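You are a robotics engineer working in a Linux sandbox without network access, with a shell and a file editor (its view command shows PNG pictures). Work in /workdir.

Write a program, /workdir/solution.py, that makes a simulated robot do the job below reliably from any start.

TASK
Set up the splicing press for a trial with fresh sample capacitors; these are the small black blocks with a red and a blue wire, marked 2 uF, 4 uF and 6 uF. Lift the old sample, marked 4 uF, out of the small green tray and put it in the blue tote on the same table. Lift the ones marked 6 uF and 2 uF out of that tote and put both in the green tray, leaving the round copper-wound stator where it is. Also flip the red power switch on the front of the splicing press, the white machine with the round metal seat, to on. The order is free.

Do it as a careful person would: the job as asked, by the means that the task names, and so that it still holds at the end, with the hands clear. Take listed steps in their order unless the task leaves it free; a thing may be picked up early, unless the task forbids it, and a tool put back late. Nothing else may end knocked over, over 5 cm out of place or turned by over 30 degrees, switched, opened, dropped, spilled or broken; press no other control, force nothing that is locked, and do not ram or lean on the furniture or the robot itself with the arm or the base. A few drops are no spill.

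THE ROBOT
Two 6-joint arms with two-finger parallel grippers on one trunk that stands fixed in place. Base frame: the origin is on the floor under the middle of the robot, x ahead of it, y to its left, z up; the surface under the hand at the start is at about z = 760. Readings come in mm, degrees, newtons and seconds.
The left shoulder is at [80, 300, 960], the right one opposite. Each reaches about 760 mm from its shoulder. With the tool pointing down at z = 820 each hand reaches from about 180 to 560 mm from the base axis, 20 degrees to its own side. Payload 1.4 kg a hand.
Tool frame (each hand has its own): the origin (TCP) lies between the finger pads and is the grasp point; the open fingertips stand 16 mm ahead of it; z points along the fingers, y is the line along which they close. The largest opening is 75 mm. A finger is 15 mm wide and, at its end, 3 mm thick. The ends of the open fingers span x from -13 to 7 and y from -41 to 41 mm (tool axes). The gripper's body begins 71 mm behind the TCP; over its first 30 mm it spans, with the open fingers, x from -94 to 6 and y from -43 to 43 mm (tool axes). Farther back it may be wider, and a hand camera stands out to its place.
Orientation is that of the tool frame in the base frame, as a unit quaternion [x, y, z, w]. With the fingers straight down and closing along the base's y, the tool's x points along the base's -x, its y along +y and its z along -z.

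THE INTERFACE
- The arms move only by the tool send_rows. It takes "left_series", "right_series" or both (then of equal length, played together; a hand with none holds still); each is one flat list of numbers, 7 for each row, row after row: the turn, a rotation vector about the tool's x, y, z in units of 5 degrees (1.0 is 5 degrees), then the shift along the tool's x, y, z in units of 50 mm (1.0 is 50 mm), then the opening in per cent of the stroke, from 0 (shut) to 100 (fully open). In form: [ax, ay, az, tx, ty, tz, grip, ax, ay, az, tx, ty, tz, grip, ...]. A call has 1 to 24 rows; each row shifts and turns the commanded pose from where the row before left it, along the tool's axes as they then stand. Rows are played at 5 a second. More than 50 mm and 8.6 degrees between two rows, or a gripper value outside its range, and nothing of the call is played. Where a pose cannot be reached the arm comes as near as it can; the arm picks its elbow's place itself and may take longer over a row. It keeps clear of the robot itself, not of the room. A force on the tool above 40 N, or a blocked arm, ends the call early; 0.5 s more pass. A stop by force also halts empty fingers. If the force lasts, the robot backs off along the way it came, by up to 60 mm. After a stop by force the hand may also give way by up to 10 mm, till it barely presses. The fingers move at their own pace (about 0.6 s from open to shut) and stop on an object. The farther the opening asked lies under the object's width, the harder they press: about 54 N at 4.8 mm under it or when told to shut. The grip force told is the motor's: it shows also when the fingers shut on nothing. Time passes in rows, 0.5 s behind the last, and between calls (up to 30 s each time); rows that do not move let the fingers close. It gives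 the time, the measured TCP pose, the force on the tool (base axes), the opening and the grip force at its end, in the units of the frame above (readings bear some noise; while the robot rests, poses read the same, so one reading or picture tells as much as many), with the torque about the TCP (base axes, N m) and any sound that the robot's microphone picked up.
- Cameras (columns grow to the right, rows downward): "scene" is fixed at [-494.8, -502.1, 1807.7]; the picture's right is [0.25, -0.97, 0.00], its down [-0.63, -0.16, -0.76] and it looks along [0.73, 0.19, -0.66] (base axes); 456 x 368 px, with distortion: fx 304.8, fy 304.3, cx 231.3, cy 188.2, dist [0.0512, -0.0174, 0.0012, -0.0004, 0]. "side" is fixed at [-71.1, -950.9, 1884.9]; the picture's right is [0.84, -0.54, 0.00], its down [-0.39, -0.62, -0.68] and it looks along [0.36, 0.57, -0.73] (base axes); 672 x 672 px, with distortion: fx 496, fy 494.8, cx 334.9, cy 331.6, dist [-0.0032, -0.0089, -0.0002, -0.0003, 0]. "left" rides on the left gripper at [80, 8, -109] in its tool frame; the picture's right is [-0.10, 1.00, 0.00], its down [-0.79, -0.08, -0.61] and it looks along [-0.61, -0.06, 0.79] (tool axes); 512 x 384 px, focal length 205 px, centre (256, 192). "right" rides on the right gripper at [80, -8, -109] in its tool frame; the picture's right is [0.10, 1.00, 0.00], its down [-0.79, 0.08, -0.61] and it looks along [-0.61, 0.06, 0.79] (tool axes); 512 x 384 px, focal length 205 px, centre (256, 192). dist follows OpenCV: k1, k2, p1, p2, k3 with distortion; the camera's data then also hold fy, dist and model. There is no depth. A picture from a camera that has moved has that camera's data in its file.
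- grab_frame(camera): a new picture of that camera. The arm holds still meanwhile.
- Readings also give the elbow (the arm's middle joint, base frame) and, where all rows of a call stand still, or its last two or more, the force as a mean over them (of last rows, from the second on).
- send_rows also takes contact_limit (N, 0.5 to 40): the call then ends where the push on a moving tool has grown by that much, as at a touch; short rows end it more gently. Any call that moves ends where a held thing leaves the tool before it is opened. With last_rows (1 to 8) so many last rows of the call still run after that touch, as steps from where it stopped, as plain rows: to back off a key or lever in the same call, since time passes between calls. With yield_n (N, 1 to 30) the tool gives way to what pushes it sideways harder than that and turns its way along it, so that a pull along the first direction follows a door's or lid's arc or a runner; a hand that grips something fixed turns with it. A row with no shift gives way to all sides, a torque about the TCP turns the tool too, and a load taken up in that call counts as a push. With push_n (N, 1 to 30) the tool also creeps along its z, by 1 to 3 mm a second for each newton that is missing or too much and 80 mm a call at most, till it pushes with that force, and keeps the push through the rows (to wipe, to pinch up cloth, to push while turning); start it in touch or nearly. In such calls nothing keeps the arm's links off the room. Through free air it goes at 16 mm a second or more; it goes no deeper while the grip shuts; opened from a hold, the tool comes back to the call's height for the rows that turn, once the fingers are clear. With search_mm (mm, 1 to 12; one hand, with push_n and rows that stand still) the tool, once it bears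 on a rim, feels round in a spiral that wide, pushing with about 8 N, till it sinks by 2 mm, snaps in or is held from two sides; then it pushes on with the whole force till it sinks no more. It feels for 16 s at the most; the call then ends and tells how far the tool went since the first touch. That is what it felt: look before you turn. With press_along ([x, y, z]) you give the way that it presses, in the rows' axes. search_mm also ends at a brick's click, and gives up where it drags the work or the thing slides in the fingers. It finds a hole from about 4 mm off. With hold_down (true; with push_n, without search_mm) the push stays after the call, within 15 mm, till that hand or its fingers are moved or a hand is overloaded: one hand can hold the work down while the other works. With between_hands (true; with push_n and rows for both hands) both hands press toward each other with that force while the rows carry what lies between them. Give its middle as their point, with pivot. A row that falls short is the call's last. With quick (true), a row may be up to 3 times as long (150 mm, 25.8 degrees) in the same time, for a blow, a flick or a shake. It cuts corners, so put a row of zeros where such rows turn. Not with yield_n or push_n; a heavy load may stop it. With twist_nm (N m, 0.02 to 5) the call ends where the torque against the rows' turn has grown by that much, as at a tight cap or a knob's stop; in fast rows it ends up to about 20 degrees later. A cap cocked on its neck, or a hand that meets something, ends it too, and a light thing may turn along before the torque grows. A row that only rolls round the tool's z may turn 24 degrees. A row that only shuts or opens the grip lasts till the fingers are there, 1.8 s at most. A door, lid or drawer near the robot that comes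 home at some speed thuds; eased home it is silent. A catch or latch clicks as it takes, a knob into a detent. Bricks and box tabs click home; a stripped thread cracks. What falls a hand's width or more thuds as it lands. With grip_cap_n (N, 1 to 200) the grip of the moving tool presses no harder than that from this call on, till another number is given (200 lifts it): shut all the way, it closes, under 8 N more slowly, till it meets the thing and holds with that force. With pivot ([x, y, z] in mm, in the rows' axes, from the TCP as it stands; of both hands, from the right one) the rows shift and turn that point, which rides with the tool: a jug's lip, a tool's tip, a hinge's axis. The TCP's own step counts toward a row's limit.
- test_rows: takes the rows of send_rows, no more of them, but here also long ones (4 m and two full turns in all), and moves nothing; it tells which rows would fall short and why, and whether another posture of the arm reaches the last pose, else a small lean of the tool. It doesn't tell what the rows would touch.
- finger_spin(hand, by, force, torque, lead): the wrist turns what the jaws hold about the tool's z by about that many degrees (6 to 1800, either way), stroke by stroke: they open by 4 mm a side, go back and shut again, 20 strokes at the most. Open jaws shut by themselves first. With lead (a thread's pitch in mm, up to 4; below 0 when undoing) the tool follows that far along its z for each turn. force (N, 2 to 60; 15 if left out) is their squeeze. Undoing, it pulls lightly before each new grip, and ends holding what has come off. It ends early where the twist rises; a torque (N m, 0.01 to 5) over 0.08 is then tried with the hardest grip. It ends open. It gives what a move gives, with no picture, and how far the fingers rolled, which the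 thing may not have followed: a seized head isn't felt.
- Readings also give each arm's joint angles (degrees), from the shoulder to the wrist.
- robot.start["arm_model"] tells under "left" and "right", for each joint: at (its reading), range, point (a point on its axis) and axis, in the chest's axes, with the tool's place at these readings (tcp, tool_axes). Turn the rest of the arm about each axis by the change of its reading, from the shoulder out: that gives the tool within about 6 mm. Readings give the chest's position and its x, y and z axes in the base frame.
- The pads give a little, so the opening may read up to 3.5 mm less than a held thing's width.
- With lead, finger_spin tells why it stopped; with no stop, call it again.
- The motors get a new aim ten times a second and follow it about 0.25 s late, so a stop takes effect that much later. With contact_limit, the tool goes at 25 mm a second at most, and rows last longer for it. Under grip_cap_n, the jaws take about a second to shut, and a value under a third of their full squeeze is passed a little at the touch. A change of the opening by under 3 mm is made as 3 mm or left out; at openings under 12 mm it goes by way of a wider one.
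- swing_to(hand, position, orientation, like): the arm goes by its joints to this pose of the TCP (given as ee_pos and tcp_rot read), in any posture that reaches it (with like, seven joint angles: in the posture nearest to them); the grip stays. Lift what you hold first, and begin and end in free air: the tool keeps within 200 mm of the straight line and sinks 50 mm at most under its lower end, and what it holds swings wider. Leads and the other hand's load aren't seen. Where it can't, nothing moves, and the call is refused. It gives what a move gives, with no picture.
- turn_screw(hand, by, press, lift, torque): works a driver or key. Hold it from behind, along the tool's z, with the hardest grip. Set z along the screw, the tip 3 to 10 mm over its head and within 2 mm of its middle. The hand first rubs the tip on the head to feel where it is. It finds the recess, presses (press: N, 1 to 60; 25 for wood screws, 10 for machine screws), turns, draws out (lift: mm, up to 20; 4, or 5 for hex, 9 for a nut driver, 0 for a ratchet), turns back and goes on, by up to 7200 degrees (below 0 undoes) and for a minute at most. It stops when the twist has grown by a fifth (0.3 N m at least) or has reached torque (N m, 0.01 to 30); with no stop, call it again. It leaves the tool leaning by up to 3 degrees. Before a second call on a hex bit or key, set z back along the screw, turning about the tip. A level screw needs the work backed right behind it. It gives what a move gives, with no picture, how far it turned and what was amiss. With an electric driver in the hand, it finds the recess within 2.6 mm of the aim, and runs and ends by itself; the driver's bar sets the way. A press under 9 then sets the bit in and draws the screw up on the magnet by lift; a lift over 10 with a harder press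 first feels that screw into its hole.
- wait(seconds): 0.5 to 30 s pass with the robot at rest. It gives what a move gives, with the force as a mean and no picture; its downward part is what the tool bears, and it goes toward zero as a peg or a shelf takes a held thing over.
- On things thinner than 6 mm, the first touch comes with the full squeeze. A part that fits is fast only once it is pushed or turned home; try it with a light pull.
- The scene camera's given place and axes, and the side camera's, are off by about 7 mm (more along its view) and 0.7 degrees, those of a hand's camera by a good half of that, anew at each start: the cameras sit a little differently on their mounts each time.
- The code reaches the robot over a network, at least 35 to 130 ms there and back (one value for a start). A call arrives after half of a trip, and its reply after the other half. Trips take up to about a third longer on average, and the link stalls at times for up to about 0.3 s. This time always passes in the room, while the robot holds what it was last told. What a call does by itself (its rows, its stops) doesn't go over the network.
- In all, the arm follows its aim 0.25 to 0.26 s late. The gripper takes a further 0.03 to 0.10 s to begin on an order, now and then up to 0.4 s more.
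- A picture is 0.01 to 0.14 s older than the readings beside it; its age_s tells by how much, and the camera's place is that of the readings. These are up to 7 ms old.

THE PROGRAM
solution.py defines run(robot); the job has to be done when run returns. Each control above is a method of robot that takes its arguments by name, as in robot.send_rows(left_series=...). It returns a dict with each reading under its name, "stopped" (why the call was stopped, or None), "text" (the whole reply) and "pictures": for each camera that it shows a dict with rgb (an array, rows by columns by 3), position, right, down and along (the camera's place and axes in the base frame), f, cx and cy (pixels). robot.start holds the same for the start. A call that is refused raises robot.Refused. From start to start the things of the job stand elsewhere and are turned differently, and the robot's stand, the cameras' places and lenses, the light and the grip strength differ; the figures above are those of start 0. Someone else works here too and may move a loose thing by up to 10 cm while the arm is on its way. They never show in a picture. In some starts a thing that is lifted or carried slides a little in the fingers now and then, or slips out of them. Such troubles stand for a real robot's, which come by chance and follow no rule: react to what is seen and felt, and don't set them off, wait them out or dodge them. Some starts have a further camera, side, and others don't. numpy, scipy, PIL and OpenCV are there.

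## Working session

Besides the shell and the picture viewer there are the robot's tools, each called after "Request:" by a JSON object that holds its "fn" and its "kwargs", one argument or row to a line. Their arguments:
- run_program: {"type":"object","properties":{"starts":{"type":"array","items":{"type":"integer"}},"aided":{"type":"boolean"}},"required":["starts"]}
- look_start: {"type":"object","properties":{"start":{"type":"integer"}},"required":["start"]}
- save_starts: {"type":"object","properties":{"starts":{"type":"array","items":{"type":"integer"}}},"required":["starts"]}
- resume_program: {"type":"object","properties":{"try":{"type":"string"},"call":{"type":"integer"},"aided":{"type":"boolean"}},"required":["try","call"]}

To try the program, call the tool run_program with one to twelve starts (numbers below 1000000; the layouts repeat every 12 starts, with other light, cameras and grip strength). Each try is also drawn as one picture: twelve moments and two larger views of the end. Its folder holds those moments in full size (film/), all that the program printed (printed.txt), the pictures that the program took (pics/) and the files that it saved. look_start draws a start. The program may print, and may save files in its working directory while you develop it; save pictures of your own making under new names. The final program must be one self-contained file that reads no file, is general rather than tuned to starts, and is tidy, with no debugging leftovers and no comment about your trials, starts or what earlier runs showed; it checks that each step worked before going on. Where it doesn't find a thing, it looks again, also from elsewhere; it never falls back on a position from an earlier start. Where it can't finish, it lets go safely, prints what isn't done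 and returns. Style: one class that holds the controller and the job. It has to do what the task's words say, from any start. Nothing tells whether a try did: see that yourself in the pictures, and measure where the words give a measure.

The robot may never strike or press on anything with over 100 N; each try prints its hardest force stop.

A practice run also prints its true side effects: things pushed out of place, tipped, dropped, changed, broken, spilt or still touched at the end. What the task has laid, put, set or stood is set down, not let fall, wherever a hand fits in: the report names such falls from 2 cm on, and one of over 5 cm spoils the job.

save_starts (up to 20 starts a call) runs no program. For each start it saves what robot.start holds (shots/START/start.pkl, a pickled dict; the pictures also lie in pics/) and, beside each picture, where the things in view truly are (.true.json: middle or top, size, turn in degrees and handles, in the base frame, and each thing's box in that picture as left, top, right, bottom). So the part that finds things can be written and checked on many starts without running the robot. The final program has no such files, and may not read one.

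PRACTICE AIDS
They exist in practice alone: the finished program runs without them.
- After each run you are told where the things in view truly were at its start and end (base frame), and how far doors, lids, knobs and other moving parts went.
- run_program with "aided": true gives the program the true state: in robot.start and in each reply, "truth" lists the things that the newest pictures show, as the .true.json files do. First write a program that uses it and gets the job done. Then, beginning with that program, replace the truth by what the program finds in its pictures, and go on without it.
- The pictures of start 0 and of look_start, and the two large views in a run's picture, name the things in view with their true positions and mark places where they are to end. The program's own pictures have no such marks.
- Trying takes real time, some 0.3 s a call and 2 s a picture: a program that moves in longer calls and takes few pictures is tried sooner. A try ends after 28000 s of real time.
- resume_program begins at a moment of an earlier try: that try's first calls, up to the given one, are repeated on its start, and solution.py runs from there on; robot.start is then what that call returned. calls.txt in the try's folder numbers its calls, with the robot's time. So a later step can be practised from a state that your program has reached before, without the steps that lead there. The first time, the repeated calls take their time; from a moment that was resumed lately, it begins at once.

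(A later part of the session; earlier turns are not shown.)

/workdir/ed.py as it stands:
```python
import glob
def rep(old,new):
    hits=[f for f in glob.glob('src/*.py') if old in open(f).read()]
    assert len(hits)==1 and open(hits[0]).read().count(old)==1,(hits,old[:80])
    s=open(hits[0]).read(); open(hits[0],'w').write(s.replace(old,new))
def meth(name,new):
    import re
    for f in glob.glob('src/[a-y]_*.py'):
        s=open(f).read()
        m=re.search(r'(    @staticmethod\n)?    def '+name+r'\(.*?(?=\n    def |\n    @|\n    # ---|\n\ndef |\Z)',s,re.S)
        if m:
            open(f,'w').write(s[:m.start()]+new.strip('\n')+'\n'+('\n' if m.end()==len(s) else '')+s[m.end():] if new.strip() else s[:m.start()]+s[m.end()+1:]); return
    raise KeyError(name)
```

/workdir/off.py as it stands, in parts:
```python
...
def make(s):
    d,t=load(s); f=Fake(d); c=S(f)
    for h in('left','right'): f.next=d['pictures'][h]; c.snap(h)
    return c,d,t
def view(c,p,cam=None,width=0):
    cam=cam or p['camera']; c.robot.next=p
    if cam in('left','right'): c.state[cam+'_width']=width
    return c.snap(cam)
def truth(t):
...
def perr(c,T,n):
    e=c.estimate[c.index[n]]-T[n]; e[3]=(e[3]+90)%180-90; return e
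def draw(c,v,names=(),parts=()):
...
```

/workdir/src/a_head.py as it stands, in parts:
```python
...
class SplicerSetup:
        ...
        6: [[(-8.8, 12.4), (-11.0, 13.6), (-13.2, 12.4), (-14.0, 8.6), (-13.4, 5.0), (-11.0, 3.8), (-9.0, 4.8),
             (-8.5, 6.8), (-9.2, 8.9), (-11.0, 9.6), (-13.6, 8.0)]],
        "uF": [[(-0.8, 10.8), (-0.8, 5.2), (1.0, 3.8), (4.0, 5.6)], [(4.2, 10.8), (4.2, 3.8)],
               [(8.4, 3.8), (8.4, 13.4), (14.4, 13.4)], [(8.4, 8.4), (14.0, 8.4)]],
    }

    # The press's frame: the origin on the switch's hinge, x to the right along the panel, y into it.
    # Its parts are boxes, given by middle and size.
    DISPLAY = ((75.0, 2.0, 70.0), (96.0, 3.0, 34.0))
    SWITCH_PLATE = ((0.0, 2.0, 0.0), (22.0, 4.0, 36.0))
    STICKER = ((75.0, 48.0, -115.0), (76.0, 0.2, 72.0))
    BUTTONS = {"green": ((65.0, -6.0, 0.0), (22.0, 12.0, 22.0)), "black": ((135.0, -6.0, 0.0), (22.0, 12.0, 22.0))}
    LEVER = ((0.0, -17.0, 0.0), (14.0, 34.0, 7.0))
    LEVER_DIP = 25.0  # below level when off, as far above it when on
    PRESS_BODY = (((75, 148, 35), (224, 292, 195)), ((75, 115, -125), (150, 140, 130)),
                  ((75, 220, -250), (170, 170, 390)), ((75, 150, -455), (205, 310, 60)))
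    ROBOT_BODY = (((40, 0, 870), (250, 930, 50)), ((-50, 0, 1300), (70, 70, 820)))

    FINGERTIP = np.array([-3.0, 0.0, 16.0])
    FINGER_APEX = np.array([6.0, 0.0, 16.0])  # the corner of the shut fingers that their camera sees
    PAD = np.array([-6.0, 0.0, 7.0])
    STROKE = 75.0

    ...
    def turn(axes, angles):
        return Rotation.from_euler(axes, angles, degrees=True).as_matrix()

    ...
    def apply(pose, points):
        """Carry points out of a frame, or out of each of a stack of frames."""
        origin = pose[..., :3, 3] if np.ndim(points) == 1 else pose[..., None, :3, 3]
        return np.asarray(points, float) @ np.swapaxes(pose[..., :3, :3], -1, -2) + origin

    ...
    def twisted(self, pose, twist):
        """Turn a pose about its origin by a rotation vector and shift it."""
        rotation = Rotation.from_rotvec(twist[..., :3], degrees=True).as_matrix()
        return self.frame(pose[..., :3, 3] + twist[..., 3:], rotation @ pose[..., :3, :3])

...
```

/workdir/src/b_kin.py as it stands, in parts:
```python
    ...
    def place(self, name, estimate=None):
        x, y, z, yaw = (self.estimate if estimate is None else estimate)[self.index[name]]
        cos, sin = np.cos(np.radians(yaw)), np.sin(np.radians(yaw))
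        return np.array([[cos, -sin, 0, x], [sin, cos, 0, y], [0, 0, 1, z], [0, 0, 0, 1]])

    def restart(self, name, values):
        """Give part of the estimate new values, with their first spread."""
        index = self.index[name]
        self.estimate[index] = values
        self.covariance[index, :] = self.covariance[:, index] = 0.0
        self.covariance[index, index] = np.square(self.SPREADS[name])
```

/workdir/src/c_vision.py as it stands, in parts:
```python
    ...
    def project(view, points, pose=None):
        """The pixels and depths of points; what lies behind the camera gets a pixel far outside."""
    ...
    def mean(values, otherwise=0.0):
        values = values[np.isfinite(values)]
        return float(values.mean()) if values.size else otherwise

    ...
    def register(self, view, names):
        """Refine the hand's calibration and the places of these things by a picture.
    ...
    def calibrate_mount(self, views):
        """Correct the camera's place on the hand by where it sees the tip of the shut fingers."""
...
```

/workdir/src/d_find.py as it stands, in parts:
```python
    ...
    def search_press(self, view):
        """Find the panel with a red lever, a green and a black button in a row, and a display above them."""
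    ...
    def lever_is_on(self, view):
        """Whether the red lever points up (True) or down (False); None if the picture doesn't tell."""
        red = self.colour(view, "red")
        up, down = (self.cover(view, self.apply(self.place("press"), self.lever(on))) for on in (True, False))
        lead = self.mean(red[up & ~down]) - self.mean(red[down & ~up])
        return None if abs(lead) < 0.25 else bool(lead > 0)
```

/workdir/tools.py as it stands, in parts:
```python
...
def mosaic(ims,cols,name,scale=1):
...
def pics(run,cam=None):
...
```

View /workdir/v/a.png

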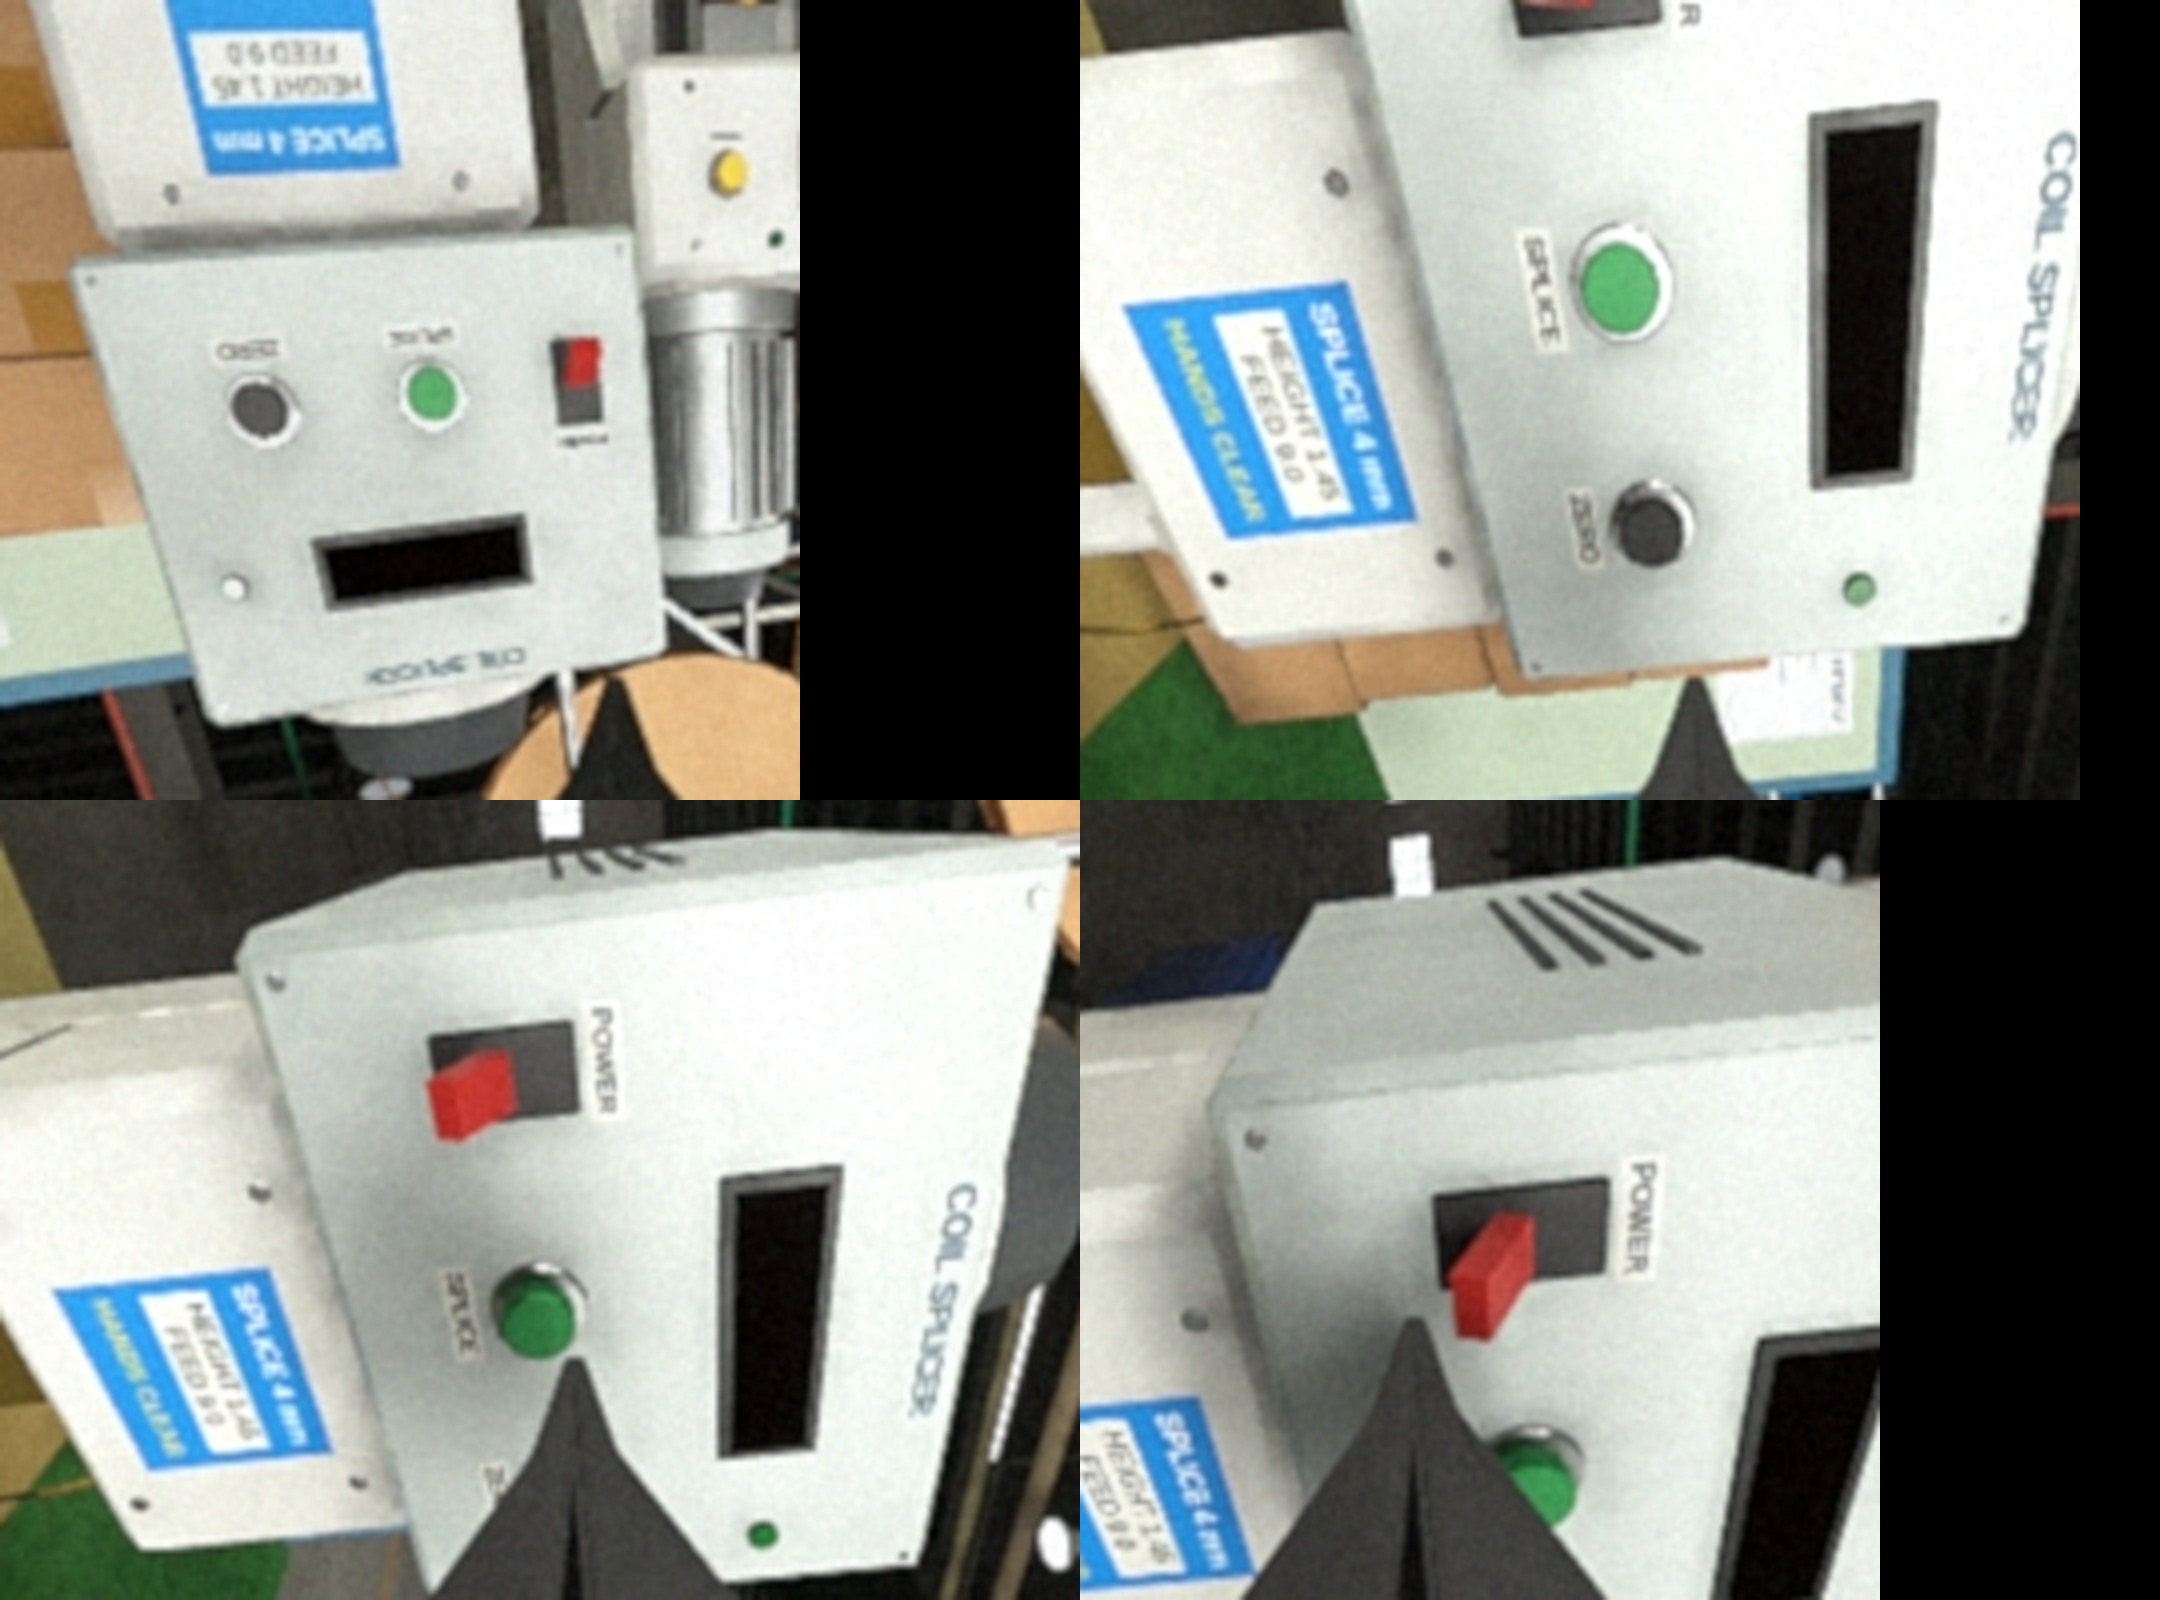

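```bash
cd /workdir; cat > t3.py <<'E'
from off import *
from scipy.optimize import least_squares
c,d,t=make(0); T=truth(t); P=pics('004_start0','left')[1:]
c.restart('press',T['press']); W=c.place('press')
obs={2:((0,0),(100,0),dict(d00=(526,513),d01=(532,582),d10=(313,540),d11=(329,609),p10=(553,339),p11=(560,425),p01=(603,421),g=(432,393),b=(259,407),l=(233,586),s01=(400,166),s11=(209,175),w00=(619,248),w10=(92,281))),
3:((1080,0),(100,0),dict(d00=(1810,114),d01=(1937,100),d10=(1811,489),d11=(1911,482),p10=(1518,38),p11=(1660,21),g=(1620,289),b=(1648,531),l=(1858,590),s01=(1346,281),s00=(1124,305),s10=(1229,539),s11=(1418,521),w10=(1536,667),w11=(2004,620))),
4:((0,800),(110,30),dict(d00=(722,1178),d01=(843,1165),d10=(719,1457),d11=(814,1448),p00=(429,1035),p01=(573,1019),p11=(580,1113),g=(535,1324),l=(763,1535),s01=(270,1268),s00=(53,1289),s10=(150,1470),s11=(333,1452),w00=(277,983),w01=(1037,896),w11=(903,1556),t00=(427,1083),t01=(455,1080),t10=(438,1140),t11=(464,1138),r01=(508,1050),r11=(516,1108))),
6:((1080,800),(170,40),dict(p00=(1433,1195),p01=(1609,1176),p11=(1605,1273),p10=(1438,1290),d00=(1759,1338),s01=(1199,1397),s11=(1253,1575),w00=(1255,1140),t00=(1451,1278),t01=(1487,1275),t10=(1457,1338),t11=(1489,1340),r01=(1533,1216),r11=(1535,1275)))}
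G=dict(dx=75,dy=2,dz=70,dw=96,dh=34,py=1,pw=22,ph=36,gx=68,gy=-12,lx=160,lz=70,sx=75,sy=48,sz=-115,sw=76,sh=72,wx=75,wy=3,wz=35,ww=200,wh=170,tw=14,tl=30,th=7,rl=0)
K=list(G)
def pt(n,g):
    if n=='g': return (g['gx'],g['gy'],0)
    if n=='b': return (135,-12,0)
    if n=='l': return (g['lx'],g['wy']-4,g['lz'])
    a,b=int(n[1])-.5,int(n[2])-.5;k=n[0]
    if k in'tr': return S.turn('x',25)@(a*g['tw'],-g[k+'l'],b*g['th'])
    return (g.get(k+'x',0)+a*g[k+'w'],g[k+'y'],g.get(k+'z',0)+b*g[k+'h'])
V_={i:view(c,P[i]) for i in obs}
def res(x):
    g=dict(zip(K,x)); r=[(x[:len(K)]-list(G.values()))/30]
    for j,(i,(o,o2,pts)) in enumerate(obs.items()):
        tw=x[len(K)+6*j:][:6]; r.append(tw/[3,3,3,10,10,10]*.3)
        px=c.project(V_[i],c.apply(W,np.array([pt(n,g) for n in pts])),c.twisted(V_[i]['pose'],tw))[0]
        r.append((px-((np.array(list(pts.values()))-o)/4+o2-.5)).ravel())
    return np.concatenate(r)
s=least_squares(res,np.r_[list(G.values()),np.zeros(24)]); print(np.sqrt(np.mean(s.fun**2)),dict(zip(K,s.x.round(1).tolist()))); print(s.x[len(K):].reshape(-1,6))
E
python t3.py
```

```text
0.28499549545931846 {'dx': 80.8, 'dy': 1.0, 'dz': 71.1, 'dw': 98.0, 'dh': 33.0, 'py': 0.7, 'pw': 21.6, 'ph': 35.5, 'gx': 65.6, 'gy': -9.1, 'lx': 166.8, 'lz': 70.8, 'sx': 101.6, 'sy': 42.4, 'sz': -129.3, 'sw': 79.8, 'sh': 74.6, 'wx': 81.3, 'wy': 2.3, 'wz': 38.1, 'ww': 212.6, 'wh': 177.4, 'tw': 12.9, 'tl': 29.8, 'th': 6.8, 'rl': 3.3}
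[[ -1.1  -0.8  -0.3  -7.6   0.    6.1]
 [ -1.6  -0.8   0.3 -12.3   1.4   3.7]
 [ -1.5  -0.9   0.1 -12.1  -0.7   3.6]
 [ -1.5  -0.8   0.6 -10.3   1.2   2.5]]
```

```bash
cd /workdir; cat > e.py <<'E'
from ed import *
rep('DISPLAY = ((75.0, 2.0, 70.0), (96.0, 3.0, 34.0))','DISPLAY = ((80.0, 1.0, 70.5), (96.0, 2.0, 32.0))')
rep('SWITCH_PLATE = ((0.0, 2.0, 0.0), (22.0, 4.0, 36.0))','SWITCH_PLATE = ((0.0, 1.0, 0.0), (20.5, 2.0, 34.5))')
rep('STICKER = ((75.0, 48.0, -115.0), (76.0, 0.2, 72.0))','STICKER = ((100.5, 42.0, -128.0), (79.0, 0.2, 74.0))')
rep('{"green": ((65.0, -6.0, 0.0), (22.0, 12.0, 22.0)), "black": ((135.0, -6.0, 0.0), (22.0, 12.0, 22.0))}','{"green": ((65.0, -7.5, 0.0), (20.0, 7.0, 20.0)), "black": ((135.0, -7.5, 0.0), (20.0, 7.0, 20.0))}')
rep('LEVER = ((0.0, -17.0, 0.0), (14.0, 34.0, 7.0))','LEVER = ((0.0, -16.0, 0.0), (13.0, 28.0, 6.5))')
rep('(((75, 148, 35), (224, 292, 195)), ((75, 115, -125), (150, 140, 130)),','(((80, 148, 37), (226, 292, 192)), ((95, 112, -130), (170, 140, 140)),')
E
python e.py; cat > t3.py <<'E'
from off import *
ims=[]
c,d,t=make(0); T=truth(t); P=pics('004_start0','left')[1:]
for i in (2,3,4,5,6,7,8,9,10,12,14,15,0):
    v=view(c,P[i])
    if 'press' not in c.found: c.search_press(v)
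    else: c.register(v,['press'])
    if i==4: c.calibrate_mount([view(c,P[j]) for j in(2,3,4)]); print(c.estimate[c.index['mount','left']])
    print(i,c.found,v.get('tally'),perr(c,T,'press'),c.lever_is_on(v),c.apply(np.linalg.inv(c.place('press'))@v['tool'],c.FINGERTIP))
    if i in(2,3,6,9): ims.append(draw(c,v,['press'])[:250,60:420])
for s in (0,1,8,11):
    c,d,t=make(s); T=truth(t)
    for p in pics(f'003_start{s}','left')[-2:]:
        v=view(c,p)
        if 'press' not in c.found: c.search_press(v)
        else: c.register(v,['press'])
        print(s,c.found,v.get('tally'),perr(c,T,'press'),c.lever_is_on(v))
    if s in(8,11): ims.append(draw(c,v,['press'])[:250,60:420])
mosaic(ims,3,'v/a.png',1.5)
E
python t3.py
```

```text
2 {'press'} {'press': array([155., 164.])} [ 6.6  1.4 -5.4 -0.4] False [  48.8 -261.4   60.3]
3 {'press'} {'press': array([162., 162.])} [ 9.5  0.3 -2.6 -0.2] None [ 117.2 -142.5   15.1]
[ 0.   0.2 -0.   2.   0.7  2.3]
4 {'press'} {'press': array([147., 168.])} [15.9  4.4 -2.6  0.6] False [ 35.3 -96.6  15.4]
5 {'press'} {'press': array([158., 168.])} [16.8  4.8 -2.4  0.7] False [ 15.9 -74.9 -20. ]
6 {'press'} {'press': array([137., 143.])} [14.7  1.2 -2.7 -0. ] False [  8.6 -30.4 -22.6]
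7 {'press'} {'press': array([133., 138.])} [13.6  0.3 -2.6 -0.2] False [  9.1 -30.  -15.7]
8 {'press'} {'press': array([134., 136.])} [13.2 -0.1 -2.7 -0.4] False [  9.  -29.8  -8.7]
9 {'press'} {'press': array([130., 135.])} [13.  -0.2 -3.  -0.4] False [  9.1 -30.1  -0.1]
10 {'press'} {'press': array([126., 134.])} [13.  -0.2 -3.  -0.5] False [  9.1 -29.8   5.2]
12 {'press'} {'press': array([115., 126.])} [12.2  0.  -2.6 -0.5] False [  8.9 -28.9  23.5]
14 {'press'} {'press': array([150., 164.])} [12.1  0.3 -1.9 -0.5] False [ 27.7 -89.1  -8.6]
15 {'press'} {'press': array([158., 168.])} [12.2  0.  -2.1 -0.4] False [  50.5 -259.3   49.2]
0 {'press'} {'press': array([173., 175.])} [11.2 -0.2 -1.8 -0.3] False [ 265.7 -359.6 -180.9]
0 {'press'} {'press': array([171., 178.])} [ 4.6 -1.2 -3.1 -0.4] False
0 {'press'} {'press': array([153., 164.])} [ 6.5  0.4 -1.5 -0. ] False
1 {'press'} {'press': array([166., 177.])} [ 7.9  2.6 -1.6  0.5] False
1 {'press'} {'press': array([155., 166.])} [10.5  6.2 -1.9  1.1] False
8 {'press'} {'press': array([150., 161.])} [ 0.5  9.4 -7.8 -0.6] False
8 {'press'} {'press': array([139., 150.])} [ 4.1 16.4 -9.2  0.6] False
11 {'press'} {'press': array([165., 171.])} [-4.2  2.6  2.  -0.5] False
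11 {'press'} {'press': array([149., 158.])} [-1.6  8.5 -0.3  0.2] False
```

View /workdir/v/a.png

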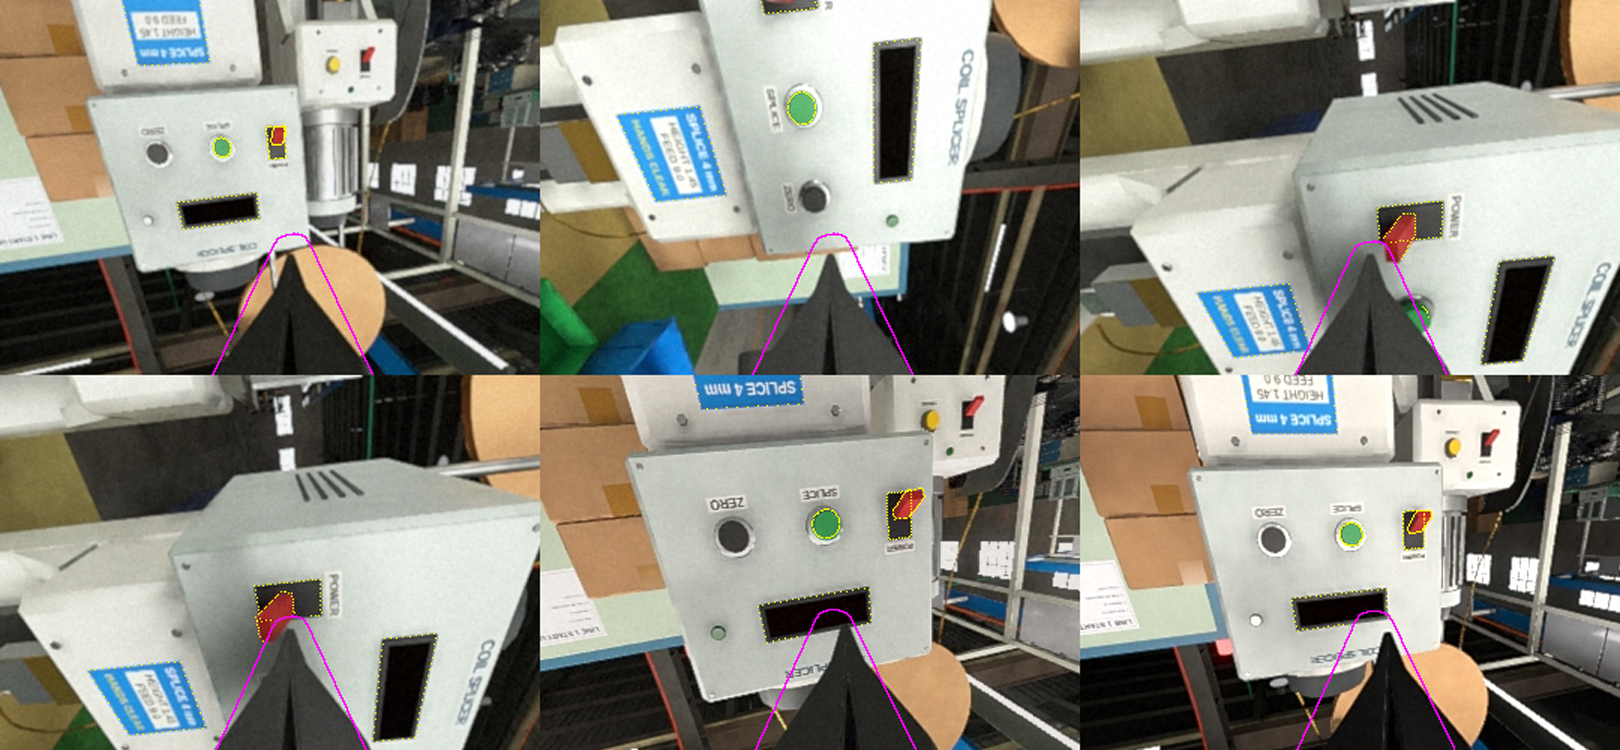

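```bash
cd /workdir; cat > t3.py <<'E'
from off import *
ims=[]
def body(c,v):
    im=cv2.resize(v['rgb'],None,fx=2,fy=2,interpolation=cv2.INTER_CUBIC)
    for (m,s),col in zip(c.PRESS_BODY,[(255,0,0),(255,0,255),(0,255,255),(255,255,0),(0,0,255),(0,255,0)]):
        P=c.apply(c.place('press'),c.box(m,s))
        for i in range(8):
            for b in(1,2,4):
                if not i&b:
                    u,dp=c.project(v,np.linspace(P[i],P[i|b],20)); u=u[dp>20]
                    cv2.polylines(im,[(2*u+.5).astype(np.int32)],False,col)
    return im
c,d,t=make(0); T=truth(t); P=pics('004_start0','left')[1:]
v=view(c,P[0]); c.search_press(v); ims.append(body(c,v)[:560,500:])
c.restart('press',T['press']); ims.append(body(c,view(c,d['pictures']['side'],'side'))[230:790,660:1184])
for s,i in((0,6),(1,0),(8,0),(11,7)):
    c,d,t=make(s); T=truth(t); P=pics(f'003_start{s}','right')[1:]
    for n in('tote','tray'):
        c.restart(n,T[n]); c.found.add(n); k=c.index[n]; c.covariance[k,k]=[.3,.3,.1,.1]
    c.restart('press',T['press'])
    for j in(5,4,6,i): v=view(c,P[j]); c.register(v,c.CRATES)
    ims.append(body(c,v)[150:710,500:])
mosaic(ims,3,'v/a.png')
for s in sorted(map(int,os.listdir('shots'))):
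    if s>12 and s!=19: continue
    c,d,t=make(s); T=truth(t)
    if 'press' in T: c.restart('press',T['press']); print(s,c.apply(np.linalg.inv(c.place('press')),np.array([T['tray'][:3],T['caps'][0][:3,3]]))[:,:2].ravel(), d['right_ee_pos'],d['left_ee_pos'])
print(c.links['right'])
E
python t3.py
```

```text
0 [345.1  33.9 333.9  38.9] [398.1, -297.7, 884.7] [396.5, 299.7, 885.7]
1 [345.8 200.1 334.6 205.1] [397.9, -299.5, 884.6] [396.9, 301.1, 885.3]
2 [345.1 144.2 334.6 148.5] [187.5, -625.8, 882.0] [397.3, 301.4, 885.7]
4 [345.1 186.7 334.6 190.9] [190.9, -627.5, 889.2] [398.2, 301.9, 885.5]
5 [309.  112.4 298.6 116.7] [188.2, -622.5, 885.0] [397.4, 299.9, 885.4]
6 [345.1  62.2 335.3  67.2] [394.1, -297.7, 884.4] [396.7, 299.9, 884.6]
8 [345.1 213.5 335.3 218.5] [189.1, -623.7, 882.5] [396.7, 300.1, 886.2]
9 [298.4 111.7 287.2 116.7] [160.2, -538.5, 883.1] [398.6, 300.3, 885.4]
11 [345.8 208.6 334.6 213.5] [160.7, -538.0, 883.7] [397.9, 299.2, 885.0]
12 [345.1  33.9 333.9  38.9] [398.0, -302.8, 884.5] [396.7, 299.5, 885.7]
19 [268.  112.4 257.5 116.7] [194.0, -624.8, 886.7] [396.6, 300.6, 885.0]
{'foot': array([  59.9, -299.9,  960. ]), 'shoulder': np.float64(20.000249998437543), 'upper': np.float64(264.0048863184165), 'fore': np.float64(252.2919737129979), 'crook': np.float64(13.75871305310551), 'wrist': np.float64(73.92934819999986), 'tcp': array([ 44. ,   0. , 166.3]), 'range': array([[-148.,  173.],
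       [ -88.,  118.],
       [   2.,  175.],
       [ -88.,   88.],
       [   2.,  178.],
       [-118.,  118.]]), 'sign': np.float64(1.0)}
```

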